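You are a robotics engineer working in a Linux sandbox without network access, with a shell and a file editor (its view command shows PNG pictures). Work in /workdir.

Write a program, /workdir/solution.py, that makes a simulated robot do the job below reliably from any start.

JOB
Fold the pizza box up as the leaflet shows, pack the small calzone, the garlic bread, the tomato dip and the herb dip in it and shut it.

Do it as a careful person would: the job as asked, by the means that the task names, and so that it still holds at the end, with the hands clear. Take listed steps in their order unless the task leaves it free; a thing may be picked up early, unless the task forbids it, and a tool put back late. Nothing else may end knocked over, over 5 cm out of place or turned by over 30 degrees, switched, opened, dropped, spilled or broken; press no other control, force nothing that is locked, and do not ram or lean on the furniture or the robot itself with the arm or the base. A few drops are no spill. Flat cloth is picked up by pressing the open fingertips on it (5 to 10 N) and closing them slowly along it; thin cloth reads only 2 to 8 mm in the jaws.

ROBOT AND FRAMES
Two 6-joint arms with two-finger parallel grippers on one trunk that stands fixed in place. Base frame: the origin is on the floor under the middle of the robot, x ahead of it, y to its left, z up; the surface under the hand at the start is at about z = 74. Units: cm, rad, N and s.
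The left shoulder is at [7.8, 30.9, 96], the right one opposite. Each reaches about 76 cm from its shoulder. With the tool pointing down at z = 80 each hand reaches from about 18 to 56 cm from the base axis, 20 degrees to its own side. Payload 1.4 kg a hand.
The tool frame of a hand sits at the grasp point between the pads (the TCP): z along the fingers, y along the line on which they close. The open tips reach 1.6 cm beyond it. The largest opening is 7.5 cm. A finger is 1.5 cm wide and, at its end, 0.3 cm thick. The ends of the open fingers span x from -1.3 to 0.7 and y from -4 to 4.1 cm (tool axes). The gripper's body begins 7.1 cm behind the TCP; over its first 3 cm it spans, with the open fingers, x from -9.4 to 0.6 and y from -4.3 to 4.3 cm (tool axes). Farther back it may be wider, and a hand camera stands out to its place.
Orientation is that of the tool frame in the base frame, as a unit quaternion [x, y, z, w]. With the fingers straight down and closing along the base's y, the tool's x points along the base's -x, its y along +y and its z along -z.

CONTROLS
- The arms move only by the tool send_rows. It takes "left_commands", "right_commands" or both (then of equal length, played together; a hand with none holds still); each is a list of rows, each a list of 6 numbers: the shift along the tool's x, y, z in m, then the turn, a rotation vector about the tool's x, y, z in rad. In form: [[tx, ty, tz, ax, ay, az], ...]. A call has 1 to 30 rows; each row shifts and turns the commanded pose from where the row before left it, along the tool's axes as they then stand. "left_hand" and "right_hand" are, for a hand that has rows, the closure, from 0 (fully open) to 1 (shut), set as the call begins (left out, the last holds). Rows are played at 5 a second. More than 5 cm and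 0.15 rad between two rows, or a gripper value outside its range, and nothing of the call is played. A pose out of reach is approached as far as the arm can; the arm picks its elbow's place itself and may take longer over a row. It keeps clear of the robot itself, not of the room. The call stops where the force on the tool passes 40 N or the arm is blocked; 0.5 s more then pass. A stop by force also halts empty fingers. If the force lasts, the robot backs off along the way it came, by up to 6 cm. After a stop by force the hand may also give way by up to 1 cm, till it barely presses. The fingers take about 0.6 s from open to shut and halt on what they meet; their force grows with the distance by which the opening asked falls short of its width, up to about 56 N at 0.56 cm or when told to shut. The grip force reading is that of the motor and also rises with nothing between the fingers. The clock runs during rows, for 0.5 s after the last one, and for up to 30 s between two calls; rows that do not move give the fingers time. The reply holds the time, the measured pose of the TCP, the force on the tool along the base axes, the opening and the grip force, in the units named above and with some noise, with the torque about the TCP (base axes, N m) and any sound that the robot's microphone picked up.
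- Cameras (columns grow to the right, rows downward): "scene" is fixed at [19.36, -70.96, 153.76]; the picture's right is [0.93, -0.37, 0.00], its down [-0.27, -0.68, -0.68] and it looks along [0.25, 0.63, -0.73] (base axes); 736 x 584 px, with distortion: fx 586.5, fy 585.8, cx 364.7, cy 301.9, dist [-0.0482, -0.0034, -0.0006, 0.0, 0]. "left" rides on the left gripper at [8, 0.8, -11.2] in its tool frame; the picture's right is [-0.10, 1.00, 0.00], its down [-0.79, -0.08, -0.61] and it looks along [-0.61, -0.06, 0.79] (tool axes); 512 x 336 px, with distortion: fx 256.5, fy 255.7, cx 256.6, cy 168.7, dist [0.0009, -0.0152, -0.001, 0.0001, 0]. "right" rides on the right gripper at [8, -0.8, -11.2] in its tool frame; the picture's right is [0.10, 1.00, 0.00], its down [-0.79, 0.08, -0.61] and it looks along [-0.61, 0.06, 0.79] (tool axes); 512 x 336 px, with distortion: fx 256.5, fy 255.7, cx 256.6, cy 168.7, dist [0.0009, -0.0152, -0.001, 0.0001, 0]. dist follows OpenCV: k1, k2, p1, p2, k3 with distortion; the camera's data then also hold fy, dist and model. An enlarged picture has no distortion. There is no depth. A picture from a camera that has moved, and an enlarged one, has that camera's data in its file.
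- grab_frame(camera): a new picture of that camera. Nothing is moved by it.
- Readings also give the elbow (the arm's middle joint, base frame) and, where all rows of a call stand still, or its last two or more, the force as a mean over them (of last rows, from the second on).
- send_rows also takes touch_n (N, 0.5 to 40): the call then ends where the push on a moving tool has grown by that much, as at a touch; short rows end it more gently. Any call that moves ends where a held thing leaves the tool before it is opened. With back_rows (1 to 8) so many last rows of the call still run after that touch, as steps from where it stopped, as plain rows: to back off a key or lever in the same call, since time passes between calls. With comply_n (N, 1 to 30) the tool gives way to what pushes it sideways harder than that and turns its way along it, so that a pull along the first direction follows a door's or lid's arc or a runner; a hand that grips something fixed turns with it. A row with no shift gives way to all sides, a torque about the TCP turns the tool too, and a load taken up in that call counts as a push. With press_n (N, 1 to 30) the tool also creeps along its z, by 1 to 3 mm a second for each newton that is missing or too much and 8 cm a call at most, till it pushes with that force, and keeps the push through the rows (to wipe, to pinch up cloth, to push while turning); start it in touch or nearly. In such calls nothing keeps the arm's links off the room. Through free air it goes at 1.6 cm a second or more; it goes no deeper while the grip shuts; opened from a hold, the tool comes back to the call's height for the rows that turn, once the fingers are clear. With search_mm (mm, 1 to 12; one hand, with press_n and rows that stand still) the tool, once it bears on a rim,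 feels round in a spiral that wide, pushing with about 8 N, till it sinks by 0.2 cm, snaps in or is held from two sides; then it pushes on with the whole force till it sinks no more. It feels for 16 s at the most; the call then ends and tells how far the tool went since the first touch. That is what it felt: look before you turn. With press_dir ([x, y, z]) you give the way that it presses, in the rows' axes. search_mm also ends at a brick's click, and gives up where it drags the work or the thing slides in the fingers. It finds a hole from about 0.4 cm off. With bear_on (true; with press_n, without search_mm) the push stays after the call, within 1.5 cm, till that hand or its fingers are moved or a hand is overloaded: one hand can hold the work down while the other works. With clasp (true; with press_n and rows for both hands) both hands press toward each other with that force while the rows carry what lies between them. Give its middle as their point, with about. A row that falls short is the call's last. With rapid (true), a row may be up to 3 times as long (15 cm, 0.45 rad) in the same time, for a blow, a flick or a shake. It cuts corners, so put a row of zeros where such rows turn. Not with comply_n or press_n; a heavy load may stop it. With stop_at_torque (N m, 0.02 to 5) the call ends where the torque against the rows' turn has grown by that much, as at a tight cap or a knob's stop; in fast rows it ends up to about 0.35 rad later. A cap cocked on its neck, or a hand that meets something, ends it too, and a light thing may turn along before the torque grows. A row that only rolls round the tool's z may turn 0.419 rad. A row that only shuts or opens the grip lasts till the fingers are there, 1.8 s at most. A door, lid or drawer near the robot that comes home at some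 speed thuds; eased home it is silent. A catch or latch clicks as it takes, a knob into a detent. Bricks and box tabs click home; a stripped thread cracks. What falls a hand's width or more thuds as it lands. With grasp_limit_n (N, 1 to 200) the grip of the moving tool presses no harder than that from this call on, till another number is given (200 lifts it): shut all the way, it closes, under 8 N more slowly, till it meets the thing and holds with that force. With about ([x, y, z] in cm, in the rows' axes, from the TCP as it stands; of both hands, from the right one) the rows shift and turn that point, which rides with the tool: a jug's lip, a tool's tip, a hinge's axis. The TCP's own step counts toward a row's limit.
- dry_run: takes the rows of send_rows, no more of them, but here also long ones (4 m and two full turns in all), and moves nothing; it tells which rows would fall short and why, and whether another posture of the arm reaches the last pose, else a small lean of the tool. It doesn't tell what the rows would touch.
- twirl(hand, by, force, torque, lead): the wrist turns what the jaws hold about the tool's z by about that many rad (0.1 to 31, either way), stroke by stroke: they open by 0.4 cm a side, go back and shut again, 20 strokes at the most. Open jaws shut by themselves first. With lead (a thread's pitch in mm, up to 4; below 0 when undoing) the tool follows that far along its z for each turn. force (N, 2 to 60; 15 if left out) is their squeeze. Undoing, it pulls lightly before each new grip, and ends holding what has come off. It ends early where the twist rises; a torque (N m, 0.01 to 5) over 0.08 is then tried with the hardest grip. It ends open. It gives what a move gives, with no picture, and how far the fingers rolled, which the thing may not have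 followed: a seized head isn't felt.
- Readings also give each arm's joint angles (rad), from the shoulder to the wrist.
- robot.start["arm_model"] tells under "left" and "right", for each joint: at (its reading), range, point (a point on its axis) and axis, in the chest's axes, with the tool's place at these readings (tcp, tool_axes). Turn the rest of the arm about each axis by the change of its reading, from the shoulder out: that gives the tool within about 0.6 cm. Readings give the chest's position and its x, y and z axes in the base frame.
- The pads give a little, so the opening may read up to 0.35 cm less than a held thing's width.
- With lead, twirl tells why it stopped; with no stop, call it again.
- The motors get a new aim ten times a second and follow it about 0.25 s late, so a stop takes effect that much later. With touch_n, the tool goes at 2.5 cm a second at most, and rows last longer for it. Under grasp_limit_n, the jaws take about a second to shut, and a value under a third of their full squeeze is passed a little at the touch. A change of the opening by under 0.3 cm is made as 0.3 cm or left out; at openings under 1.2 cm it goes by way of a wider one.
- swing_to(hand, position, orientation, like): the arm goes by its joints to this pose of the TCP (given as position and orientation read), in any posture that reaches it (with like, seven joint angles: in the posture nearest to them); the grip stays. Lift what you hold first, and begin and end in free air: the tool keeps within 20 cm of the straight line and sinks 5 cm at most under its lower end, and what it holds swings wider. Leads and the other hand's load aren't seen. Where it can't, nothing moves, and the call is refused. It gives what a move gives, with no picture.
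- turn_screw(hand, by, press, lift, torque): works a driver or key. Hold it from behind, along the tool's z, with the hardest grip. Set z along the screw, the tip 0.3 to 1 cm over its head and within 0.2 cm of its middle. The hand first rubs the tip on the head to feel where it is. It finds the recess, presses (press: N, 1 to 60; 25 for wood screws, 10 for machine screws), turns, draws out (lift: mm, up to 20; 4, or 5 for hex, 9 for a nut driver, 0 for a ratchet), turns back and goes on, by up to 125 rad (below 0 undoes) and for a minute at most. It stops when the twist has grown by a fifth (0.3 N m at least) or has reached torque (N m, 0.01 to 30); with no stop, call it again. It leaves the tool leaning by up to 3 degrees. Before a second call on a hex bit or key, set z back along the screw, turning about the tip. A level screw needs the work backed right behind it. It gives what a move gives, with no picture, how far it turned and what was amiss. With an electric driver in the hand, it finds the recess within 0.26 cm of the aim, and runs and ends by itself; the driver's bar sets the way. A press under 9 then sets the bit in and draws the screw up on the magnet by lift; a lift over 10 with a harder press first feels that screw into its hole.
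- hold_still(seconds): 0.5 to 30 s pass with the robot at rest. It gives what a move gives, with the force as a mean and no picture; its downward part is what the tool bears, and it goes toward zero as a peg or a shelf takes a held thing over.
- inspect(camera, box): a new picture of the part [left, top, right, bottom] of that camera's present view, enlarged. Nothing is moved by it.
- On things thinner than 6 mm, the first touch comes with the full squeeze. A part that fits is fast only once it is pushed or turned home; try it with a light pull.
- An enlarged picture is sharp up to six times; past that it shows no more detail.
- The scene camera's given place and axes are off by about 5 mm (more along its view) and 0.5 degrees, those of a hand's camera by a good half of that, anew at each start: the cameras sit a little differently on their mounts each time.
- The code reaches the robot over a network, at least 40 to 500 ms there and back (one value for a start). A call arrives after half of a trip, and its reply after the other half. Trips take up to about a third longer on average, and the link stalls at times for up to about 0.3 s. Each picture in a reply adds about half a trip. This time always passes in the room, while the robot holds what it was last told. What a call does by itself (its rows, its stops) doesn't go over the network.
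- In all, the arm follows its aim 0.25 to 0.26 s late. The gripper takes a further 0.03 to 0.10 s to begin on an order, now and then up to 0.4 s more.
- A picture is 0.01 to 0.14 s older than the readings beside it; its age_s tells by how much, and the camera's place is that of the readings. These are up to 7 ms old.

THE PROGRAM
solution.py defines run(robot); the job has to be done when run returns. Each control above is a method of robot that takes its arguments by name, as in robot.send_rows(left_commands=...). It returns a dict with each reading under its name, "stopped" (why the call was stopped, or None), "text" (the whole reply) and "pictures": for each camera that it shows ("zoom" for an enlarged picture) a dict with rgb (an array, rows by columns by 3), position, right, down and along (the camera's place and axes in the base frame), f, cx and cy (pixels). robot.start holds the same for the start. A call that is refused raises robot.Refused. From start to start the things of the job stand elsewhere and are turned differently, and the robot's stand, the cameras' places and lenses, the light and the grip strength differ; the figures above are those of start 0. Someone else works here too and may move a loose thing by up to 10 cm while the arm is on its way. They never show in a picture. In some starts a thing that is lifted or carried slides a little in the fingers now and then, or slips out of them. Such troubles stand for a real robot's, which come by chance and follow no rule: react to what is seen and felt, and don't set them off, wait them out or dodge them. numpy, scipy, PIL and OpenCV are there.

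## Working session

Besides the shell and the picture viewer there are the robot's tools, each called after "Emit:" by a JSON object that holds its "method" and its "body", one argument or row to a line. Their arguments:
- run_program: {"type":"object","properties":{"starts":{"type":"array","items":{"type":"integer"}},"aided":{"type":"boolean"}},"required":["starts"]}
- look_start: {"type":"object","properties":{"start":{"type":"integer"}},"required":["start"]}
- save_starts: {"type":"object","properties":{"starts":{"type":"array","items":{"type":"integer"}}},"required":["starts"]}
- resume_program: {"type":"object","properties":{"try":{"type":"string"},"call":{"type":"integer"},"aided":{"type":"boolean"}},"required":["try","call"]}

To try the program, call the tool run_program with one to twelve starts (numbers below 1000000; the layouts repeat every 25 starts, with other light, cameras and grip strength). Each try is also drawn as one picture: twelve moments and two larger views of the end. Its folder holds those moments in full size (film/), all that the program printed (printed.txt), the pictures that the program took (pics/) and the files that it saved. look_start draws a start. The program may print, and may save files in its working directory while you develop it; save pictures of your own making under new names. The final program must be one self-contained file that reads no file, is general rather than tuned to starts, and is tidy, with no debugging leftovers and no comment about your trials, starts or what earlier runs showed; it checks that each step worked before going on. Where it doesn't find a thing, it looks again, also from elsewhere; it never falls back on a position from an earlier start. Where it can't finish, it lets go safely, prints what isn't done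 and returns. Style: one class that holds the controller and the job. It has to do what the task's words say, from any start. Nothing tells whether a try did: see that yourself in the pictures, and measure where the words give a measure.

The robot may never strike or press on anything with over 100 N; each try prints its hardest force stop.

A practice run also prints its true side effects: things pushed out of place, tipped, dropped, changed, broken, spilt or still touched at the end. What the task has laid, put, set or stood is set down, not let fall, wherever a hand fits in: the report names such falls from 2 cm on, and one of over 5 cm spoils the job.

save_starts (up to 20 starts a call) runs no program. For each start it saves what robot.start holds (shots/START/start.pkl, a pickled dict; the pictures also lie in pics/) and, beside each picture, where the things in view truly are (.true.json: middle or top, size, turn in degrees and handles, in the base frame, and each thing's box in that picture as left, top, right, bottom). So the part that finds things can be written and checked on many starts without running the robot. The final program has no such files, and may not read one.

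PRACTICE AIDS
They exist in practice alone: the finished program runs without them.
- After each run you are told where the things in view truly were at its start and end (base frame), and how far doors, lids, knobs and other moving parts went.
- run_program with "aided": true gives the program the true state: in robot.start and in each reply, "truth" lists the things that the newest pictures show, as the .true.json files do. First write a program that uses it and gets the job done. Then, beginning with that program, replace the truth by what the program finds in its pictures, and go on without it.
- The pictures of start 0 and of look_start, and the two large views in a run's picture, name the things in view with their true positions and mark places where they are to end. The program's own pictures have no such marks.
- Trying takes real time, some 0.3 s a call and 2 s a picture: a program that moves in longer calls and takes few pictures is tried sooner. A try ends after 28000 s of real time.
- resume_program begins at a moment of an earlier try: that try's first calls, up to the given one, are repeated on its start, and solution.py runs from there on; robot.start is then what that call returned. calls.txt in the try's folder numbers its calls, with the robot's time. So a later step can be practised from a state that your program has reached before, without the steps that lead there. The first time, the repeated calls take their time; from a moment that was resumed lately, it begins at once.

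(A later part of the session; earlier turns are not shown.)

```bash
cd /workdir && cat src/e_ways.py; grep -n "HOOK\|TUCK\|SWING\|ASTRIDE\|CRADLE" -A4 src/a_geom.py | head -80
```

```text
    # ------------------------------------------------------------ ways of holding and folding

    def hinge(self, name):
        """The frame of a panel's crease, in the frame of the box."""
        return panel_poses(np.eye(4), self.folds)[PANELS[name].parent] @ PANELS[name].hinge

    def tipped(self, name, angle):
        """The move, in the frame of the box, that lifts a panel over the base's opposite edge."""
        hinge = PANELS[name].hinge
        move = turn(hinge[:3, 0], -angle, 10 * hinge[:3, 1])
        lowest = self.corners(box=move)[:, 2].min() - self.corners(box=np.eye(4))[:, 2].min()
        return shift(0, 0, max(0, -lowest)) @ move

    def best_aloft(self, name, options):
        """The rear hand's best option, where the front hand tips the box to lift a panel for it."""
        way = self.best(self.rear_hand, options, PANELS)
        tips = [self.tipped(name, angle) for angle in np.linspace(0, way.lift, 11)]
        way.moves = self.box @ tips @ np.linalg.inv(self.box)
        holding = option(way.moves[::10] @ self.goal(self.front_hand))
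        way.cost += self.best(self.front_hand, [holding], PANELS, alone=True, frame=np.eye(4)).cost
        return way

    @staticmethod
    def press_options(points, height=CARD, width=OPEN, yaws=range(0, 360, 30), most=36):
        """Both fingertips set down on the card."""
        return [option([shift(x, y, height + z + .55 * abs(sin(lean))) @ turn(UP, yaw) @ finger_pose(0, lean=lean)
                        for z in (3, 0)], width, (lean / most) ** 2)
                for (x, y), yaw, lean in itertools.product(points, yaws, np.linspace(-most, most, 7))]

    def hold_way(self, hand, options, newtons, work):
        """The best way to press the base down; work tells what the other hand's task costs beside it."""
        least, best = np.inf, None
        for way in self.rate(hand, options, self.solids(), self.box)[:100]:
            if way.cost < least:
                way.cost += work(claimed(self.arms[hand], way.poses[1], -newtons * UP, way.width))
                least, best = min((least, best), (way.cost, way), key=lambda pair: pair[0])
        if least > 25:
            raise RuntimeError('the %s hand cannot hold the box down' % hand)
        self.P('hold %.1f' % least)
        return best

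    def raise_options(self):
        """One finger takes the front end of the blank up by its edge, and the hand closes on it."""
        hinge, length, gap = self.hinge('front'), 10.22, 5.0
        options = []
        for along, lean, last, roll in itertools.product((-1.5, 1.5), range(-40, 41, 10), (0, 10), (0, 180)):
            low = .55 * abs(sin(lean)) * UP
            outside = vec(along, -length - .6, 0) + low
            way = [outside + 5 * UP, outside] + [polar(along, a, length) + low for a in (0, 14, 27, 40, 62)]
            poses = [finger_pose(p, 15, lean, roll, gap) for p in way]
            poses += [finger_pose(polar(along, 75, 7), 12, lean, roll, gap),
                      finger_pose(polar(along, 90 - last, 3), last, lean, roll, gap - 2),
                      finger_pose(polar(along, 90 - last, 3), last, lean, roll)]
            options.append(option(hinge @ poses, gap, lean ** 2 / 300 + (10 - last) / 10, angle=90 - last))
        return options

    def handle_way(self, height, thickness, angle=90, outward=0):
        """The front hand takes the front wall by its faces, with the fingertips leaning outward."""
        hinge, liked = self.hinge('front') @ shift(0, thickness / 2, 0), -outward * np.sign(self.box[0, 0])
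        options = [option([hinge @ finger_pose(polar(0, angle, z), 90 - angle, lean, roll) for z in (7.5, height)],
                          3.0, (lean - liked) ** 2 / 200)
                   for lean, roll in itertools.product(range(-20, 21, 10), (0, 180))]
        return self.best(self.front_hand, options, FRONT)

    def side_way(self, name):
        """With the blank tipped, a flat side is taken by its faces and turned up."""
        hinge, length, angle = self.hinge(name), PANELS[name].length, self.folds[name]
        lift = 20 if self.near in name else 40
        edge = apply(np.linalg.inv(hinge) @ self.tipped(name, lift) @ hinge, polar(0, angle, length))
        options = []
        for along, tilt, lean, roll in itertools.product((-5, 0, 5), range(10, 41, 10), range(-45, 46, 15), (0, 180)):
            askew = 90 - tilt - angle - lift
            if -10 < askew < 49:
                around = finger_pose(edge + along * EX, tilt, lean, roll, 2.6 * sin(askew) / cos(askew))
                around = shift(0, 3 * sin(tilt), -3 * cos(tilt)) @ around
                held = finger_pose(polar(along, 90 - tilt, length - 2.6), tilt, lean, roll)
                away = shift(0, 0, -4.5 / cos(lean))
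                way = [around @ away, around, held, turn(EX, 10 - tilt) @ held, held @ away]
                options.append(option(hinge @ way, 4.0, (askew / 35) ** 2 + (lean / 40) ** 2, lift=lift))
        return self.best_aloft(name, options)

    def flatten_way(self):
        """Shut fingers lay the front down again."""
        hinge = self.hinge('front')
        way = ((80, 12), (68, 8.3), (45, 8.3), (22, 8.3), (1, 8.3))
        options = [option([hinge @ finger_pose(polar(along, a, r), tilt * (1 - a / 80), lean, roll) for a, r in way],
                          cost=(tilt ** 2 + lean ** 2) / 2000)
                   for along, tilt, lean, roll in itertools.product(
                       (-6, 0, 6), (0, 18), (-20, 0, 20), (0, 180, -30, 30, 150, 210))]
        return self.best(self.front_hand, options, FRONT[:3], alone=True)

    def overbend_way(self, name):
        """A side that stands half up is taken by its faces and turned to its crease's end."""
        hinge = self.hinge(name)
        edge = polar(0, self.folds[name], PANELS[name].length)
        options = []
        for along, lean, roll in itertools.product(vec(0, 3, 6) * hinge[1, 0], range(-40, 41, 10), (0, 180)):
            around = finger_pose(vec(along, .7 * edge[1], 1.2), 0, lean, roll)
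            held = finger_pose(vec(along, 0, 2), 0, lean, roll)
            turned = [turn(EX, 90 - a) @ held for a in (90, 118, 146, 118, 90)]
            way = [shift(0, 0, 5) @ around, around, *turned, shift(0, 0, 5) @ held]
            options.append(option(hinge @ way, 1.0, (lean / 40) ** 2 + along ** 2 / 200))
        return self.best(self.rear_hand, options, [n for n in PANELS if rides_on(n, name)], alone=True)

    def ear_way(self, name):
        """One finger keeps the front wall down, the other sweeps the ear beside it into the box."""
        x, y, _ = self.hinge(name)[:3, 3]
        frame, away = shift(x, y, 0) @ turn(UP, 90 * np.sign(x)), -np.sign(x)
        options = []
        for tilt, lean, roll in itertools.product((0, -8, -16), range(-40, 41, 10), (0, 180)):
            overhang = max(0, 47 * (away * cos(roll) < 0) - away * lean)
            if overhang < 20:
                lead, low = .55 + 4 * sin(overhang), CARD + .55 * abs(sin(lean))
                way = [((3.3, -2.3, z), OPEN) for z in (6, 0)] + [((3.3, 1.7, 0), 3.5)]
                way += [((3.3 * cos(a), 3.3 * sin(a), .8), OPEN) for a in (40, 65, 90, 115, 136, 90)]
                way += [((1.2, 3.3, 6), OPEN)]
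                poses = [finger_pose(vec(away * (x + lead), y, z + low - width * sin(tilt)), tilt, lean, roll, width)
                         for (x, y, z), width in way]
                options.append(option(frame @ poses, OPEN, (tilt ** 2 + overhang ** 2 / 2) / 200 + lean ** 2 / 2000))
        return self.best(self.front_hand, options, (name, *FRONT[:3]))

    def sweep_options(self, name, angle, heights):
        """Shut fingers lie against the outside of an ear that is folded by an angle."""
        face = self.hinge(name) @ turn(EX, -angle)
        normal, (x, z, radius) = face[:3, 2], FINGER_BALLS.T
        options = []
        for pose in UPRIGHT_FINGERS:
            middles = apply(pose, np.c_[x, .8 * radius * np.sign(pose[:3, 1] @ normal), z])
            ahead = np.where(middles[:, 2] < 5.2, middles @ normal + radius, 0)
            k = ahead.argmax()
            if ahead[k] < 1.7:
                place = apply(face, (0, -3.7, -CARD / 2)) - radius[k] * normal - middles[k]
                options.append(option([shift(*place[:2], z) @ pose for z in heights],
                                      cost=ahead[k] ** 2 / 3 + 2 + 2 * pose[2, 2]))
        return options

    def sweep_stages(self, name, end):
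        """Rated poses along the sweep of an ear; at the first two the hand also has to get in and out."""
        return [self.rate(self.rear_hand, self.sweep_options(name, angle, (0, 5) if k < 2 else (0,)),
                          self.solids([name]), self.box)[:40]
                for k, angle in enumerate(np.linspace(self.folds[name] - 25, end, 6))]

    def sweep_way(self, name, end, alone=False):
        """Shut fingers sweep a back ear into the box."""
        cost, poses = self.best_chain(self.sweep_stages(name, end), self.claim(self.front_hand, alone))
        if cost > 9:
            raise RuntimeError('no hand can get at the ' + name)
        return option(poses, cost=cost, hand=self.rear_hand)

    def roll_options(self, table):
        """One finger rolls the inner wall over the ears while the other backs the front wall."""
        hinge = self.hinge('front')
        return [option([hinge @ finger_pose(vec(along, y, z), tilt, lean, roll, -width)
                        for y, z, tilt, width, _, _ in table], table[0][3], lean ** 2 / 300)
                for along, lean, roll in itertools.product((-1.5, 0, 1.5), range(-30, 31, 10), (0, 180))]

    def roll_way(self, table=TUCK, alone=True):
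        return self.best(self.front_hand, self.roll_options(table), FRONT, alone)

    def lift_way(self):
        """With the box tipped, the flat lid is taken by its flap and raised."""
        options = []
        for lift, askew, bent in itertools.product((18, 26), (15, 30), (0, -20)):
            way = ((lift, -5, 0, askew), (0, 30, 6, 10), (0, 52, 15, bent / 2), (0, 75, 25, bent), (0, 40, 6, 0))
            frames = [self.tipped('flap', t) @ flap_crease(b, l) @ turn(EX, 90 - f) for t, b, l, f in way]
            for along, lean, roll in itertools.product((-4, 0, 4), range(-30, 31, 15), (0, 180)):
                poses = frames @ finger_pose(vec(along, 0, .8), 0, lean, roll)
                around, away = poses[0] @ shift(0, -2 * sin(askew) * cos(roll), 0), shift(0, 0, -5.5 / cos(lean))
                options.append(option([around @ away, around, *poses[1:], poses[-1] @ away], 4.0,
                                      (askew / 35) ** 2 + (lean / 40) ** 2 - bent / 100, lift=lift))
        return self.best_aloft('flap', options)

    def wing_way(self, name):
        """A wing is taken from the flap's end and twisted in by the wrist."""
        options = []
        for lift, lean in itertools.product((0, 6, 12, 18, 24), (90, 75, 60)):
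            hinge = self.tipped('flap', lift) @ self.hinge(name)
            side = np.sign(hinge[0, 3])
            held, away = finger_pose(vec(3 * side, 0, 2.3), 0, side * lean, 90 + 90 * side), shift(0, 0, -5.5)
            turned = [turn(EX, 90 - a) @ held for a in (*np.linspace(self.folds[name], 152, 4), 90)]
            options.append(option(hinge @ [turned[0] @ away, *turned, turned[-1] @ away], 1.0,
                                  abs(75 - lean) / 100 + lift / 15, lift=lift))
        return self.best_aloft('flap', options)

    def flap_way(self):
        """The flap is taken by its faces and bent in, and the lid is left standing off the table."""
        back, lid, flap = (self.folds[name] for name in LID[:3])
        options = []
        for askew, low in itertools.product((0, 20), (0, 10, 20)):
            way = ((back, lid, flap + askew), ((back + low) / 2, 0, 60), (low, 0, 112), (low + 10, 0, 65),
                   (40, 4, 60), (25, 2, 60))
            frames = [flap_crease(b, l) @ turn(EX, 90 - f) for b, l, f in way]
            for along, lean, roll in itertools.product((-3, 0, 3), range(-30, 31, 15), (0, 180)):
                poses = frames @ finger_pose(vec(along, 0, 1.7), 0, lean, roll)
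                around, away = poses[0] @ shift(0, -2.5 * sin(askew) * cos(roll), 0), shift(0, 0, -4.5 / cos(lean))
                options.append(option([around @ away, around, *poses[1:], poses[-1] @ away], 4.0,
                                      (askew / 35) ** 2 + (lean / 40) ** 2 + (20 - low) / 100))
        return self.best(self.rear_hand, options, PANELS)

    def swing_way(self):
        """Shut fingers go behind the lid and swing it over; then they open astride its crease."""
        edge, rows = self.hinge('flap')[:3, 3], [row for row in SWING if sum(row[:2]) > self.lid_angle() - 12]
        way = [(*apply(flap_crease(back, lid), (0, y, -.3))[1:], *rest, 0) for back, lid, y, *rest in rows]
        way += [(*row, STRADDLE) for row in ASTRIDE.values()]
        if len(rows) == len(SWING):
            entry = [(edge[1] + ahead, max(edge[2] - 4.5, 2.5)) for ahead in (3, -3.5)]
        else:
            entry = [(way[0][0] + away, way[0][1] + away) for away in (4, 2)]
        way[:0] = [(y, z, way[0][2], 0, 0, way[0][5]) for y, z in entry]
        forces = [self.box[:3, :3] @ (0, y, z) for *_, y, z, _ in way]
        options = [option([finger_pose(vec(0, y, z), -tilt, lean, roll, -width) for y, z, tilt, *_, width in way],
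                          way[0][5], lean ** 2 / 1000, forces=forces)
                   for lean, roll in itertools.product(range(-30, 31, 10), (0, 180))]
        return self.best(self.rear_hand, options, LID, alone=True)

    def brace_way(self):
        """The hand at the front wall leans out of the lid's way, with one fingertip against that wall."""
        hinge = self.hinge('front')
        grasp = np.linalg.inv(self.box @ hinge) @ self.goal(self.front_hand)
        first, roll = -np.degrees(np.arcsin(grasp[0, 2])), 180 * (grasp[1, 1] < 0)
        way = ((-.2, 2.6, 5), (-.2, 2.6, 25), (-.2, 2.6, 42), (-.2, 2.6, 56), (-4, 4.6, 54), (-9, 7, 42))
        options = [option([hinge @ finger_pose(vec(grasp[0, 3], y, z), tilt, first + (lean - first) * tilt / 56, roll, 3)
                           for y, z, tilt in way], 3.0, lean ** 2 / 300) for lean in range(-25, 26, 5)]
        return self.best(self.front_hand, options, [*PANELS, *ITEMS], alone=True)

    def cradle_way(self):
        """One finger lies on the lid, the other bends the flap in, and both lead it down."""
        tips = [apply(flap_crease(87, lid), [polar(0, bent - 3, 2.8), (0, 3.6, -CARD / 2)])
                for lid, bent, _ in ((CRADLE[0][0], self.folds['flap'], 0), *CRADLE)]
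        widths = [np.linalg.norm(upper - outer) for outer, upper in tips]
        tilts = [np.degrees(np.arctan2(*(upper - outer)[:0:-1])) for outer, upper in tips]
        options = []
        for lean, roll in itertools.product(range(-20, 21, 10), (0, 180)):
            poses = [finger_pose(outer, tilt, lean, roll, width) for (outer, _), tilt, width in zip(tips, tilts, widths)]
            options.append(option([poses[0] @ shift(0, 0, -6), *poses], 5.0, lean ** 2 / 200, widths=widths))
        return self.best(self.front_hand, options, [*PANELS, *ITEMS], alone=True)

    # ------------------------------------------------------------ ways of moving the food

    @staticmethod
    def grasp_options(item):
        """The hand comes down around an item: a dip is taken by its middle, the domed food by its foot."""
        round_ = len(item.yaws) == 1
        grips = itertools.product([0], range(0, 180, 15)) if round_ else itertools.product(
            (-3, -1.5, 0, 1.5, 3), range(-20, 21, 10))
        options = []
        for (along, yaw), tilt, lean, roll in itertools.product(grips, item.tilts, range(-52, 53, 4), (0, 180)):
            pose = turn(UP, yaw) @ finger_pose(0, tilt, lean, roll)
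            if round_:
                depth = np.interp(abs(lean), (40, 48), (1.3, .5))
                pose = shift(0, 0, 2.4) @ pose @ shift(depth * .6 - .3, 0, depth)
            else:
                pose = shift(along, 0, .55 * abs(sin(lean)) + OPEN / 2 * abs(sin(tilt))) @ pose
            cost = along ** 2 / 2 + (tilt / 8) ** 2 + (lean / 25) ** 2 + (0 if round_ else yaw ** 2 / 100)
            options.append(option([shift(0, 0, 5) @ pose, pose], OPEN, cost))
        return options

    def setting_way(self, name, hand, grasp, target):
        """The hand sets an item down that it has taken at the pose grasp; it may land a little askew."""
        item, options = ITEMS[name], []
        for yaw, lean, tilt in itertools.product(
                range(0, 360, 15 if len(item.yaws) == 1 else 180), range(-24, 25, 6), (-6, 0, 6)):
            askew = spin(np.radians((tilt, lean, 0)), (-.5, 0, .3))
            pose = target @ turn(UP, yaw) @ np.linalg.inv(self.places[name]) @ grasp @ askew
            cost = (lean / 12) ** 2 + (tilt / 5) ** 2 + np.square(difference(grasp, pose)[3:]).sum() / 2
            options.append(option([shift(0, 0, 5) @ pose, pose], item.size[1] + 1.2, cost))
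        return self.best(hand, options, [name], frame=np.eye(4))

    def carrying_way(self, name, hand, grasp, end):
        """The lowest way on which the hand takes an item from the pose grasp to above the pose end."""
        arm, size, shares = self.arms[hand], ITEMS[name].size, np.linspace(0, 1, 25)
        yaw, options = yaw_of(end @ np.linalg.inv(grasp)), []
        step = difference(grasp, turn(UP, -yaw, end[:3, 3]) @ end)
        for around in (yaw, yaw - 360 * np.sign(yaw)):
            straight = [nudge(nudge(grasp, step * share), np.radians(np.r_[0, 0, 0, around * share * UP]))
                        for share in shares]
            for bow, height, rising in itertools.product(
                    range(-21, 22, 7), (2, 5, 7.5, 10, 14, 18, 22), (0, .2, .4, .6)):
                heights = np.interp(shares, (rising - .2, rising, .61, 1), (2, height, height, min(height, 7.5)))
                poses = np.array(straight)
                poses[:, :3, 3] += np.c_[bow * np.sin(np.pi * shares), heights] @ [unit(np.cross(UP, step[:3])), UP]
                options.append(option(poses, size[1], heights.mean() / 3 + abs(bow) / 20))
        a, b, _ = size / 2 - 1.5
        middles = list(itertools.product((-a, 0, a), (-b, b), [1.5]))
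        arm.load = np.c_[apply(np.linalg.inv(grasp) @ self.places[name], middles), np.full(6, 1.5)]
        try:
            return self.best(hand, options, [name], frame=np.eye(4))
        finally:
            arm.load = arm.load[:0]

    def moving_way(self, name, hand, target):
        """The best grasp of an item from which there are ways to carry it and to set it down."""
        for way in self.rate(hand, self.grasp_options(ITEMS[name]), self.solids([name]), self.places[name])[:60]:
            with contextlib.suppress(RuntimeError):
                way.setting = self.setting_way(name, hand, way.poses[1], target)
                way.carrying = self.carrying_way(name, hand, way.poses[1], way.setting.poses[1])
                self.P('carry', name, '%.1f %.1f %.1f' % (way.cost, way.setting.cost, way.carrying.cost), way.carrying.poses[::6, 2, 3] - TABLE)
                return way
        raise RuntimeError('no hand can get at the ' + name)
354:# HOOK creases the wall's top, TUCK takes the inner wall down, RETUCK one that has sprung open.
355:HOOK = ((-10, 10, 25, 5.5, 0, 0), (-9.3, 4.3, 25, 5.5, 0, 0), (-5.9, 5.7, 25, 5.5, 0, 0),
356-        (-3, 7.8, 22, 5.5, 1.5, .5), (0, 8.5, 20, 5.5, 2, 0), (2, 8.3, 20, 5.5, 2.5, -.5),
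357-        (3.3, 7.1, 20, 5.5, 2, -2), (3.7, 5.2, 20, 5.5, 1.5, -3), (3.7, 4.2, 14, 4.2, 2, -3),
358-        (3.2, 3.1, 7, 3.4, 2, -3), (2.3, 2.2, 0, 2.4, 2, -2), (1.2, 1.8, 0, 1.3, 2, 0))
359:TUCK = ((-4.5, 12, 20, 5.5, 0, 0), (-4, 8.2, 20, 5.5, 0, 0), (-2.7, 8.2, 20, 5.5, 1, 0),
360-        (.8, 8.2, 20, 5.5, 2, -.5), (3.3, 6.8, 15, 5.5, 3, -1.5), (4, 5.1, 10, 5.5, 1.6, -4),
361-        (3.8, 2.9, 5, 5.5, .7, -6), (3.7, 2.4, 3, 4.2, .7, -5), (3.1, 1.6, 0, 3.3, .7, -4),
362-        (2.2, 1, 0, 2.3, 1, -2), (.4, 1, 0, 0, 0, 0))
363:RETUCK = ((-4.2, 12.2, 56, 6.5, 0, 0), (-.9, 9.4, 56, 6.5, 0, 0), (3.2, 9.7, 56, 6.5, 3, 0),
364-          (3.2, 7.7, 46, 5.2, 3, -1), (3.7, 5.4, 27, 4.6, 2.5, -3), (3.7, 3.4, 14, 4.2, 1.5, -4),
365:          *TUCK[8:])
366-# Swinging the lid over: the angles of back wall and lid, how far from the flap's crease the
367-# fingertips push, their tilt, and force in y and z.
368:SWING = ((24, 30, 4.5, 60, -1, 0), (28, 36, 10, 60, -1, 0), (32, 36, 17.6, 60, -1.5, 0),
369-         (55, 35, 17.1, 55, -3, 1.5), (77, 35, 16.2, 50, -4.5, 1.5), (88, 37, 15, 50, -4, -.5))
370-# The open hand astride the crease between the two: y and z of the fingertip at the back wall,
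371-# its tilt, and force in y and z.
372:ASTRIDE = {'over': (11.8, 2.8, 56, -3, -2), 'eased': (10.45, 2.7, 52, -2.5, -3),
373-           'holding': (10.45, 2.7, 45, -1.5, -4), 'home': (10.6, 2.6, 29, -1, -8)}
374-STRADDLE = 6.9
375-# Leading the flap in: the angles of lid and flap, and the push along the lid.
376:CRADLE = ((67, 80, 3), (67, 98, 4.5), (67, 114, 5.5), (67, 114, 5.5), (76, 114, 4.5), (84.5, 114, 4))
377-
378-
379-def flap_crease(back, lid):
380-    return panel_poses(np.eye(4), {'back': back, 'lid': lid})['lid'] @ PANELS['flap'].hinge
```

```bash
cd /workdir && for d in runs/070_start*; do echo "== $d $(grep -c ' seat' $d/log.txt)"; done; grep -n "seat\|held\|stroke\| top " runs/070_start59/log.txt | cut -c1-230 | head -50; cat dev/dev.py | head -80
```

```text
== runs/070_start51 2
== runs/070_start52 0
== runs/070_start54 2
== runs/070_start59 30
== runs/070_start61 30
== runs/070_start63 1
== runs/070_start64 2
== runs/070_start66 1
== runs/070_start67 3
== runs/070_start68 1
== runs/070_start70 2
== runs/070_start71 4
60: stroke 689 r [1.5 -8.8 5.1] e [0. 0.9 3.1] F [0 0 18] w0.00 ls=88 lfe=113 fr=91 to=83 in=6 rs=88 rfe=113
62: stroke 715 r [1.7 -9.6 2.1] e [0.2 0.2 0.9] F [1 0 2] w1.65 ls=89 lfe=90 fr=89 to=81 in=86 rfe=90
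63: held 22.9 N 724 r [1.7 -9.8 2.3] e [-0. -0.2 0.1] F [-1 0 0] w0.94 to=70 in=109
64: seat 733 r [1.6 -10. 1.6] e [-0.1 -0.4 -0.6] F [0 0 21] w0.91 to=80 in=100
65: held 7.5 N 742 r [1.6 -9.9 2.2] e [-0.1 0. -0. ] F [0 1 0] w0.94
66: seat 751 r [1.5 -10.1 0.1] e [-0.1 -0.1 -2.1] F [0 3 11] w0.94
67: held 9.0 N 760 r [1.6 -10. 2.2] e [0. 0. -0.] F [0 1 0] w0.94
68: seat 769 r [1.5 -10. 0.5] e [-0. 0. -1.7] F [0 2 12] w0.98
69: held 9.0 N 778 r [1.5 -10. 2.1] e [0. -0. -0.1] F [1 0 0] w0.94
70: seat 787 r [1.5 -10.1 0.4] e [-0. -0. -1.8] F [0 2 12] w0.94
71: held 10.0 N 796 r [1.5 -10.1 2.1] e [0.1 -0. -0.1] F [0 0 0] w0.94
72: seat 805 r [1.6 -10.1 0.6] e [0.1 -0. -1.6] F [0 2 13] w0.94
73: held 9.4 N 814 r [1.7 -10. 2.2] e [0.1 0.1 -0. ] F [1 0 0] w0.94
74: seat 823 r [1.7 -10.2 0.4] e [0.1 -0. -1.8] F [0 3 12] w0.94
76: top 857 r [-0.4 -9.6 4.5] e [-0.4 0. -0.8] F [2 0 27] w7.46 to=90 in=89
80: stroke 898 r [-1.4 -10.1 0.7] e [0.1 -0.3 -0.5] F [1 1 0] w0.84
81: held 8.9 N 907 r [-1.4 -10.1 2. ] e [-0. 0. -0.2] F [0 0 0] w0.94 in=93
82: seat 916 r [-1.3 -10.2 0.7] e [0. -0.1 -1.5] F [0 0 12] w0.94
83: held 9.1 N 925 r [-1.4 -10.1 2.2] e [-0. 0.1 0. ] F [0 -1 0] w0.94 to=86
84: seat 934 r [-1.4 -10.2 0.5] e [-0. -0. -1.7] F [0 0 11] w0.94
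85: held 9.2 N 943 r [-1.5 -10.2 2. ] e [-0.1 0. -0.2] F [0 0 0] w0.94
86: seat 952 r [-1.5 -10.1 0.6] e [-0.1 0.1 -1.6] F [0 0 11] w0.94
87: held 9.7 N 961 r [-1.4 -10.1 2.1] e [0.1 0. -0.1] F [0 0 1] w0.94
88: seat 970 r [-1.4 -10.2 0.5] e [0.1 -0. -1.7] F [0 0 12] w0.94
89: held 4.7 N 979 r [-1.5 -10.2 2.1] e [-0.1 -0. -0.1] F [0 0 0] w0.94 in=96
90: seat 988 r [-1.5 -10.2 0.2] e [-0.2 -0. -2. ] F [0 1 10] w0.94
91: held 20.0 N 997 r [-1.5 -10.2 2.1] e [-0. -0. -0.1] F [0 0 0] w0.91
92: seat 1006 r [-1.6 -10.2 1.7] e [-0. -0. -0.5] F [0 0 21] w0.91
94: top 1044 r [-0.4 -9.6 4.5] e [-0.4 -0. -0.8] F [0 0 26] w7.49 to=90 in=89
98: stroke 1085 r [-1.4 -10.1 0.9] e [0.1 -0.3 -0.3] F [3 0 0] w0.84
99: held 9.4 N 1094 r [-1.4 -10.1 2.2] e [-0. -0. -0.] F [0 0 0] w0.94 in=93
100: seat 1103 r [-1.4 -10.2 0.6] e [-0. -0.1 -1.6] F [1 0 11] w0.94
101: held 9.7 N 1112 r [-1.4 -10.1 2.2] e [0. 0. -0.] F [0 0 0] w0.94 to=87
102: seat 1121 r [-1.4 -10.2 0.7] e [-0. 0. -1.5] F [1 0 11] w0.94
103: held 36.5 N 1130 r [-1.6 -10.1 2.1] e [-0.2 0. -0.1] F [0 0 0] w0.88
104: seat 1139 r [-1.6 -10.2 1.6] e [-0.1 -0. -0.6] F [0 0 20] w0.88
105: held 19.3 N 1148 r [-1.7 -10.1 2.1] e [-0.2 0. -0.1] F [0 -1 0] w0.91
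106: seat 1157 r [-1.6 -10.2 1.7] e [-0.1 0. -0.5] F [0 0 19] w0.91
107: held 7.1 N 1166 r [-1.7 -10.2 2.1] e [-0.1 0. -0.1] F [0 0 0] w0.94
108: seat 1175 r [-1.7 -10.1 0.4] e [-0.1 0.1 -1.8] F [0 0 9] w0.94
109: held 9.5 N 1184 r [-1.6 -10.1 2. ] e [0.1 -0. -0.2] F [0 0 1] w0.94 in=96
110: seat 1193 r [-1.6 -10.2 0.6] e [0. -0.1 -1.6] F [0 0 11] w0.94
112: top 1227 r [-0.2 -9.4 4.7] e [-0.2 0.2 -0.6] F [3 0 26] w7.49 to=90 in=89
116: stroke 1268 r [-1.5 -10.2 0.6] e [0. -0.4 -0.5] F [1 0 -3] w0.84
117: held 9.2 N 1277 r [-1.6 -10.1 2. ] e [-0.1 0. -0.2] F [0 0 0] w0.94 in=93
118: seat 1286 r [-1.6 -10.1 0.7] e [-0.1 0. -1.5] F [0 0 13] w0.94
119: held 37.5 N 1295 r [-1.7 -10.1 2.3] e [-0. 0.1 0.1] F [0 0 0] w0.88 to=87
120: seat 1304 r [-1.7 -10.2 1.9] e [-0.1 -0. -0.3] F [0 -1 20] w0.88
121: held 10.2 N 1313 r [-1.9 -10.1 2.3] e [-0.1 0. 0.1] F [0 0 0] w0.94
122: seat 1322 r [-1.8 -10.1 0.8] e [-0. 0. -1.4] F [1 0 13] w0.94

import pickle, base64, time, traceback, zlib
np.set_printoptions(precision=2, suppress=True, linewidth=200)
TRUE_NAME = {'front wall': 'front', 'wall top': 'top', 'inner wall': 'inner', 'back wall': 'back', 'lid flap': 'flap',
             'left lid wing': 'left wing', 'right lid wing': 'right wing', 'small calzone': 'calzone'}
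def short(n): return ''.join(w[0] for w in n.split()) if ' ' in n else n[:2]
SENT, VIEWS = [], {}
class Dev(Job):
    def __init__(s, robot):
        s.f = open('log.txt', 'w'); s.pics = []; s.truth = {}; s.marks = {}; s.calls = 0; s.shown = {}; s.done = []; s.gauge = None; s.tt = -1
        if STATE and robot.start['time_s'] > 1:
            states = [pickle.loads(zlib.decompress(base64.b64decode(x))) for x in STATE]
            s.__dict__.update(min(states, key=lambda d: abs(d['reading']['time_s'] - robot.start['time_s']) / 100 + sum(abs(np.subtract(d['reading'][h + '_position'], robot.start[h + '_position'])).sum() for h in HANDS))); s.robot = robot; s.shown = {}
        else:
            Job.__init__(s, robot); s.keys = set(robot.start); s.absorb(robot.start)
        s.t0 = time.time()
    def P(s, *a): print(*[' '.join(str(o).split()).replace('[ ', '[') for o in a], file=s.f, flush=True)
    def absorb(s, r):
        for t in r.get('truth', []):
            n = t['name'].replace('pizza box ', ''); s.truth[TRUE_NAME.get(n, n)] = dict(t, t=s.calls)
        if 'truth' in r: s.tt = s.calls
    def call(s, control, **a):
        r = Job.call(s, control, **a); s.calls += 1; s.absorb(r)
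        if r.get('pictures'): s.pics.append((s.calls, r['pictures'], {k: v for k, v in s.reading.items() if k not in ('pictures', 'truth', 'text')}, dict(s.truth)))
        if control != 'dry_run':
            for k in r:
                if k not in s.keys and not any(w in k for w in ('allow a turn', 'mean force', 'taken', 'times', 'so far', 'stopped in')): s.P('!!', s.calls, k, r[k])
            if r.get('stopped'): s.P('!!', s.calls, r['stopped'][:70])
        elif 'fall short' in r['text']: s.P('!! DRY', r['text'][:300])
        return r
    def mark(s, name):
        s.done.append(name)
        s.marks[name] = pickle.dumps({k: v for k, v in s.__dict__.items() if k not in ('f', 'pics', 'marks', 'robot')})
        s.P('== %s: call %d, %.0f s, real %.0f' % (name, s.calls, s.reading['time_s'], time.time() - s.t0))
    def note(s, tag, hand=None, pic=False):
        out = [tag]
        if pic and s.truth: s.call('grab_frame', camera=hand); out.append(s.calls)
        if hand:
            B = np.linalg.inv(s.box); p = apply(B @ s.pose(hand), TIP * UP); g = apply(B @ s.goal(hand), TIP * UP)
            out += [hand[0], p.round(1), 'e', (p - g).round(1), 'F', (B[:3, :3] @ s.reading[hand + '_wrist_force']).astype(int), 'w%.2f' % s.reading[hand + '_grip_width']]
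        for n, t in s.truth.items():
            if 'now' in t and abs(s.shown.get(n, 0) - t['now']) > 3: out.append('%s=%.0f' % (short(n), t['now'])); s.shown[n] = t['now']
        s.P(' ', *out)
    def tracked(s, fit, names):
        out = ['look', s.calls, '%.2f' % fit.match, fit.state[:3].round(1)]
        VIEWS[s.calls]['look'] = (s.state(), names, fit.state)
        if s.gauge is not None:
            T = s.gauge @ s.true_box(); e = fit.state[:3] - (*T[:2, 3], yaw_of(T)); e[2] = (e[2] + 180) % 360 - 180
            if abs(e / (.35, .35, 1.2)).max() > 1: out += ['ERR', e.round(1)]
        for n, a in zip(CREASES, fit.state[3:]):
            t = s.truth.get(n); t = t['now'] if t and t['t'] > s.calls - 4 else None
            if n in names or (t is not None and abs(t - a) > 6): out.append('%s=%.0f%s' % (short(n), a, '' if t is None else '(%.0f)' % t))
            if t is not None: s.shown[n] = t
        if names or len(out) > 4 or fit.match < .6: s.P(*out)
    def send(s, aims, **k):
        Job.send(s, aims, **k)
        for h in aims: a = s.arms[h]; SENT.append((s.calls, h, [f.name for f in traceback.extract_stack()[-4:-1]], np.array(aims[h]), a.goal, a.lead, a.trim, a.force, s.joints(h), s.reading[h + '_wrist_force'], s.reading[h + '_grip_width']))
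    def travel(s, hand, *a, **k):
        Job.travel(s, hand, *a, **k); e = 1000 * (s.joints(hand) - s.arms[hand].goal)
        if abs(e).max() > 70: s.P('travel miss', hand, e.round())
    def failed(s):
        tb = traceback.format_exc().split('\n'); s.P('FAIL', s.calls, *[l.split(' in ')[-1] + ':' + l.split('line ')[1].split(',')[0] for l in tb if 'File' in l][1:], tb[-2])
        if s.truth: s.call('grab_frame', camera='scene'); s.note('end')
    def stand_clear(s):
        s.failed(); Job.stand_clear(s)
    def true_box(s):
        t = s.truth; c = np.array(t['pizza box']['centre']); now = t['pizza box']['t']
        L = {'left side': (-9.65, 0), 'right side': (9.65, 0), 'front': (0, -10.18), 'back': (0, 10.17)}
        z = sum(complex(*(np.array(t[n]['pivot']) - c)[:2]) * complex(*v).conjugate() for n, v in L.items() if n in t and t[n]['t'] == now)
        return on_table(c[0], c[1], np.degrees(np.angle(z + 100 * np.exp(1j * np.radians(t['pizza box']['yaw'])))))
    def calibrate(s):
        Job.calibrate(s)
        if s.truth: s.gauge = s.box @ np.linalg.inv(s.true_box())
    def view(s, *a, **k):
        v = Job.view(s, *a, **k); VIEWS[s.calls] = {k: x for k, x in vars(v).items() if k not in ('tones', 'open')}
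        VIEWS[s.calls].update(open=np.packbits(v.open), cast=s.casts[v.camera] + np.float32(0)); v.call = s.calls
        return v
def run(robot):
    s = Dev(robot)
    try:
```

```bash
cd /workdir && cat src/d_looking.py; cat dev/build.py; cat src/z_run.py
```

```text
    # ------------------------------------------------------------ looking

    def camera_pose(self, hand, q, given):
        arm = self.arms[hand]
        return true_pose(arm, q) @ arm.mount @ np.linalg.inv(read_pose(arm, q)) @ given

    def view(self, camera, around=None):
        """A new picture, enlarged around some points if these are given."""
        if around is None:
            picture = self.call('grab_frame', camera=camera)['pictures'][camera]
        else:
            pixels, size = project(self.cameras[camera], around), vec(*self.cameras[camera].size[::-1])
            part = np.r_[(pixels.min(0) - 20).clip(0, size - 60), (pixels.max(0) + 20).clip(60, size)]
            picture = self.call('inspect', camera=camera, box=part.astype(int).tolist())['pictures']['zoom']
        view = camera_of(picture)
        view.camera, view.given = camera, view.pose
        if camera in HANDS:
            view.q = self.joints(camera)
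            view.pose = self.camera_pose(camera, view.q, view.given)[0]
            view.doubt = np.repeat([.08, .004], 3) * (1 + np.linalg.norm(self.arms[camera].force) / 3)
        else:
            view.pose = self.scene_flaw @ view.given
            view.doubt = np.repeat([.15, .0005], 3)
        view.tones = tones_of(picture) - self.casts[camera]
        view.open = open_parts(view, [self.body(hand) for hand in HANDS])
        return view

    def state(self):
        return np.r_[self.box[:2, 3], yaw_of(self.box), list(self.folds.values())]

    def lid_angle(self):
        return self.folds['back'] + self.folds['lid']

    def corners(self, names=PANELS, box=None, **folds):
        poses = panel_poses(self.box if box is None else box, {**self.folds, **folds})
        return np.vstack([apply(poses[name], PANELS[name].corners) for name in names])

    def vantages(self, hand, targets, distances, count):
        """Rated poses from which the hand's camera faces one of the targets."""
        def draw():
            pose = turn(UP, self.random.uniform(0, 360)) @ finger_pose(0, *self.random.uniform((-45, -40), (45, 50)))
            sighted = apply(pose, EYE + self.random.uniform(*distances) * SIGHT)
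            return option([shift(targets[self.random.integers(len(targets))] - sighted) @ pose], OPEN)

        solids = [(pose, half + 2) for pose, half in self.solids(['unseen things'])] + self.solids()
        other, ways = self.claim(OTHER[hand]), []
        for _ in range(12):
            if len(ways) < count:
                ways += [way for way in self.rate(hand, [draw() for _ in range(150)], solids)
                         if way.cost < .3 and crowding(way.body, other) < 0]
        for way in ways:
            way.view = SimpleNamespace(**vars(self.cameras[hand]))
            way.view.pose = way.poses[0] @ self.arms[hand].camera
            way.view.open = open_parts(way.view, [way.body, self.body(OTHER[hand])])
        if not ways:
            raise RuntimeError('the %s hand finds no place to look from' % hand)
        return ways

    def overview(self, turns):
        """Pictures of the table from both hands, turned inward by some angles, and from the scene camera."""
        views = []
        for inward in turns:
            for hand in HANDS:
                rest = shift(0, 0, 8) @ self.rest_pose(hand)
                self.travel(hand, turn(UP, -inward * np.sign(rest[1, 3]), rest[:3, 3]) @ rest, OPEN)
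            views += [self.view(camera) for camera in self.cameras]
        return views

    def survey(self):
        """Finds the flat blank and the leaflet, with the cameras as the robot reckons them."""
        self.things = {'leaflet': block(on_table(0, 0), (55, -80, 0), (99, 80, 30)),
                       'unseen things': block(on_table(0, 0), (0, -99, 0), (99, 99, 4))}
        views = []
        for turns in ((-35, 25), (-5, 50)):
            views += self.overview(turns)
            for camera in self.cameras:
                own = [view for view in views if view.camera == camera]
                tones = np.vstack([from_above(view, GRID[50:90, 40:-40]).reshape(-1, 3) for view in own])
                tones = tones[tones[:, 0] > np.nanmedian(tones[:, 0]) - .3]
                cast = np.float32(np.percentile(tones, 20, axis=0) * (0, 1, 1) - GREY)
                self.casts[camera] += cast
                for view in own:
                    view.tones -= cast
                    view.doubt = np.repeat([1, .045] if camera in HANDS else [.6, .009], 3)
            blank = find_blank(views)
            for view, step in zip(views, blank.cameras):
                view.pose, view.doubt = nudge(view.pose, step), view.doubt / 4
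            leaflet = find_leaflet(views)
            if blank.match > .55 and leaflet.match > .4:
                break
        else:
            raise RuntimeError('the flat box and its leaflet are not found')
        self.box = on_table(*blank.state[:3])
        self.things['leaflet'] = block(on_table(*leaflet.state) @ LEAFLET_LEAN, (-.3, -21.5, -10), (18, 21.5, 30))
        return views

    def telling_poses(self, hand, count):
        """Poses from which pictures of the blank tell most about the arm's flaws."""
        arm = self.arms[hand]
        ways = self.vantages(hand, apply(self.box, np.outer(range(-12, 33, 4), EY)), (22, 38), 70)
        q, cameras = np.vstack([way.q for way in ways]), []
        for shares in np.eye(len(FLAWS) + 1, len(FLAWS)):
            set_flaws(arm, shares)
            cameras.append(true_pose(arm, q) @ arm.mount @ arm.camera)
        gains = []
        for way, slopes in zip(ways, np.stack([difference(cameras[-1], c) for c in cameras[:-1]], -1)):
            edges = in_sight(way.view, box_edges(self.state(), way.view.pose[:3, 3]))
            firmness = edges.camera_slopes.T * edges.weight * edges.bare @ edges.camera_slopes + np.eye(6) / 99
            gains.append(slopes.T @ np.linalg.solve(4 * np.linalg.inv(firmness) + PLAY, slopes))
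        known, chosen = np.eye(len(FLAWS)), []
        for _ in range(count):
            k = np.argmax(np.linalg.slogdet(known + gains)[1] - [way.cost / 4 for way in ways])
            known = known + gains.pop(k)
            chosen.append(ways.pop(k))
        return chosen

    def fit_flaws(self, views):
        """Fits the flaws of both arms and the place of the blank to pictures from the hands."""
        shares = np.zeros(2 * len(FLAWS))
        for doubt in (1, .6, .6):
            state, measured = self.state(), {hand: [] for hand in HANDS}
            for view in views:
                view.pose = self.camera_pose(view.camera, view.q, view.given)[0]
                view.doubt = doubt * np.repeat([1.3, .05], 3)
                fit = align([view], box_edges, state, np.full(len(state), .001), 60)
                if fit.match > .55:
                    weights = np.linalg.inv(np.linalg.cholesky(fit.variance[-6:, -6:] + PLAY))
                    seen = np.linalg.inv(self.box) @ nudge(view.pose, fit.cameras[0])
                    measured[view.camera].append((view.q, view.given, seen, weights))
            if min(map(len, measured.values())) < 8:
                return False

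            def misses(guess):
                rows = []
                for hand, own in zip(HANDS, np.split(guess[3:], 2)):
                    set_flaws(self.arms[hand], own)
                    q, given, seen, weights = map(np.array, zip(*measured[hand]))
                    miss = difference(self.camera_pose(hand, q, given), on_table(*guess[:3]) @ seen)
                    rows.extend(np.einsum('nij,nj->ni', weights, miss))
                return np.concatenate(rows + [guess[3:]])

            best = least_squares(misses, np.r_[state[:3], shares], loss='soft_l1', f_scale=2, ftol=1e-3).x
            left_over = misses(best)[:-len(shares)].reshape(-1, 6)
            self.box, shares = on_table(*best[:3]), best[3:]
            self.P('flaws', best[:3], np.linalg.norm(shares).round(1), np.linalg.norm(left_over, axis=1).round().astype(int))
        return np.mean(np.linalg.norm(left_over, axis=1) < 5) > .85

    def calibrate(self):
        """Learns from pictures of the flat blank where the hands and the cameras really are."""
        for _ in range(2):
            views = self.survey()
            for hand in HANDS:
                ways = self.telling_poses(hand, 10)
                while ways:
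                    ways.sort(key=lambda way: -abs(way.q - self.arms[hand].goal).max())
                    with contextlib.suppress(RuntimeError):
                        self.travel(hand, ways.pop().poses[0])
                        views.append(self.view(hand))
                self.rest(hand)
            if self.fit_flaws([view for view in views if view.camera in HANDS]):
                break
        else:
            raise RuntimeError('the pictures of the flat box do not agree')
        scene = self.view('scene', self.corners())
        scene.doubt = np.repeat([.9, .012], 3)
        fit = align([scene], box_edges, self.state(), np.full(len(self.state()), .001), 60)
        self.scene_flaw = nudge(scene.pose, fit.cameras[0]) @ np.linalg.inv(scene.given)
        self.P('scene', fit.match, fit.cameras[0] * (1, 1, 1, 57, 57, 57))
        self.rear_hand, self.front_hand = self.near, self.far = HANDS if self.box[1, 1] > 0 else HANDS[::-1]
        self.bare_table, self.table_edge = find_table([view for view in views if view.camera in HANDS])

    def look(self, hand, *names):
        """Takes a free hand over the box, and measures where that stands and how it is folded."""
        wanted = np.r_[[True] * 3, np.isin(CREASES, names)]
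        spread = np.r_[np.r_[.3, .3, 1, np.full(len(CREASES), 9)][wanted], np.repeat([.08, .004], 3)]

        def merit(way):
            edges = in_sight(way.view, box_edges(self.state(), way.view.pose[:3, 3]))
            slopes = np.c_[edges.slopes[:, wanted], edges.camera_slopes] * spread
            firmness = slopes.T * edges.weight * (.1 + .3 * edges.bare) @ slopes + np.eye(len(spread))
            left = np.diag(np.linalg.inv(firmness))[:-6]
            return -np.log(left).sum() - way.cost / 2 - abs(way.q - self.arms[hand].goal).max()

        views = []
        for searches, enough in ((1, .56), (15, .5), (80, .45)):
            with contextlib.suppress(RuntimeError):
                ways = self.vantages(hand, [self.corners(names or ['base']).mean(0)], (22 + len(views), 34 + len(views)), 25)
                self.travel(hand, max(ways, key=merit).poses[0], OPEN)
            views = views or [self.view(OTHER[hand]), self.view('scene', self.corners())]
            views.append(self.view(hand))
            fit = track_box(views, self.state(), names, searches)
            self.tracked(fit, names)
            if fit.match > enough:
                self.box = on_table(*fit.state[:3])
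                for name, angle in zip(CREASES, fit.state[3:]):
                    if name in names or self.folds[name]:
                        self.folds[name] = angle
                return
        raise RuntimeError('the box does not look as it should')

    def set_place(self, name, pose):
        size = {**ITEMS, 'board': BOARD}[name].size
        self.places[name], self.things[name] = pose, block(pose, size * (-.5, -.5, 0), size * (.5, .5, 1))

    def side_of(self, name):
        return HANDS[int(self.places[name][1, 3] < 0)]

    def search(self, names, turns=(-35,)):
        """Finds roughly where items lie, anywhere on the table."""
        views = self.overview(turns)
        for name in names:
            _, *place = find_item(views, ITEMS[name], table_grid((self.table_edge, -70), (80, 70), .3))
            self.set_place(name, on_table(*place))
        return views

    def locate(self, name, hand):
        """Finds an item exactly, from close above it."""
        for turns in ((-45, 0), (-20, 30), ()):
            around = self.places[name][:3, 3]
            way = min(self.vantages(hand, [around], (24, 34), 30),
                      key=lambda way: way.cost / 2 + 8 * unit(around - way.view.pose[:3, 3])[2])
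            self.travel(hand, way.poses[0], OPEN)
            place = self.spot(name, self.view(hand))
            if place is not None:
                return self.set_place(name, place)
            if turns:
                self.search([name], turns)
        raise RuntimeError('the %s is not found' % name)

    def spot(self, name, view):
        """Where a picture shows an item near its last place: in the box, on the board or on the table."""
        around = self.places[name][:2, 3]
        grid = table_grid(around - 16, around + 16, .16)
        _, *place = find_item([view], ITEMS[name], grid + .5 * UP)
        ring = apply(on_table(*place), oval(*ITEMS[name].size[:2] + 3))
        floor = float(merged(brownness(from_above(view, ring[None]))[0]) > .45)
        if abs(apply(np.linalg.inv(self.box), ring.mean(0))).max() < 10:
            floor = CARD
        score, *place = find_item([view], ITEMS[name], grid + floor * UP)
        self.P('spot', name, '%.2f' % score, vec(*place), floor)
        return shift(0, 0, floor) @ on_table(*place) if score > .4 else None

    def find_things(self):
        views = self.search(ITEMS)
        for name in ITEMS:
            self.locate(name, self.side_of(name))
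        between = (self.places['calzone'] + self.places['garlic bread'])[:2, 3] / 2
        views.append(self.view(self.side_of('garlic bread')))
        _, *place = find_item(views, BOARD, table_grid(between - 18, between + 18, .4))
        self.set_place('board', on_table(*place))
        self.things.pop('unseen things', None)
# usage: build.py LASTSTEP [rundir-prefix mark]...
import sys,glob,pickle,base64,zlib
src=''.join(open(f).read() for f in sorted(glob.glob('/workdir/src/[a-y]_*.py')))
state=[]
for r,mark in zip(sys.argv[2::2],sys.argv[3::2]):
    d=sorted(glob.glob('/workdir/runs/%s*'%r))[0];m=pickle.loads(pickle.load(open(d+'/marks.pkl','rb'))[mark])
    m['reading']={k:v for k,v in m['reading'].items() if k not in('pictures','truth')}
    state.append(base64.b64encode(zlib.compress(pickle.dumps(m))).decode());print(d.split('/')[-1],'call',m['calls'])
open('/workdir/solution.py','w').write(src+'\nLAST=%r\n'%sys.argv[1]+open('/workdir/dev/dev.py').read()+'\nSTATE=%r\n'%state)


def run(robot):
    Job(robot).run()
```

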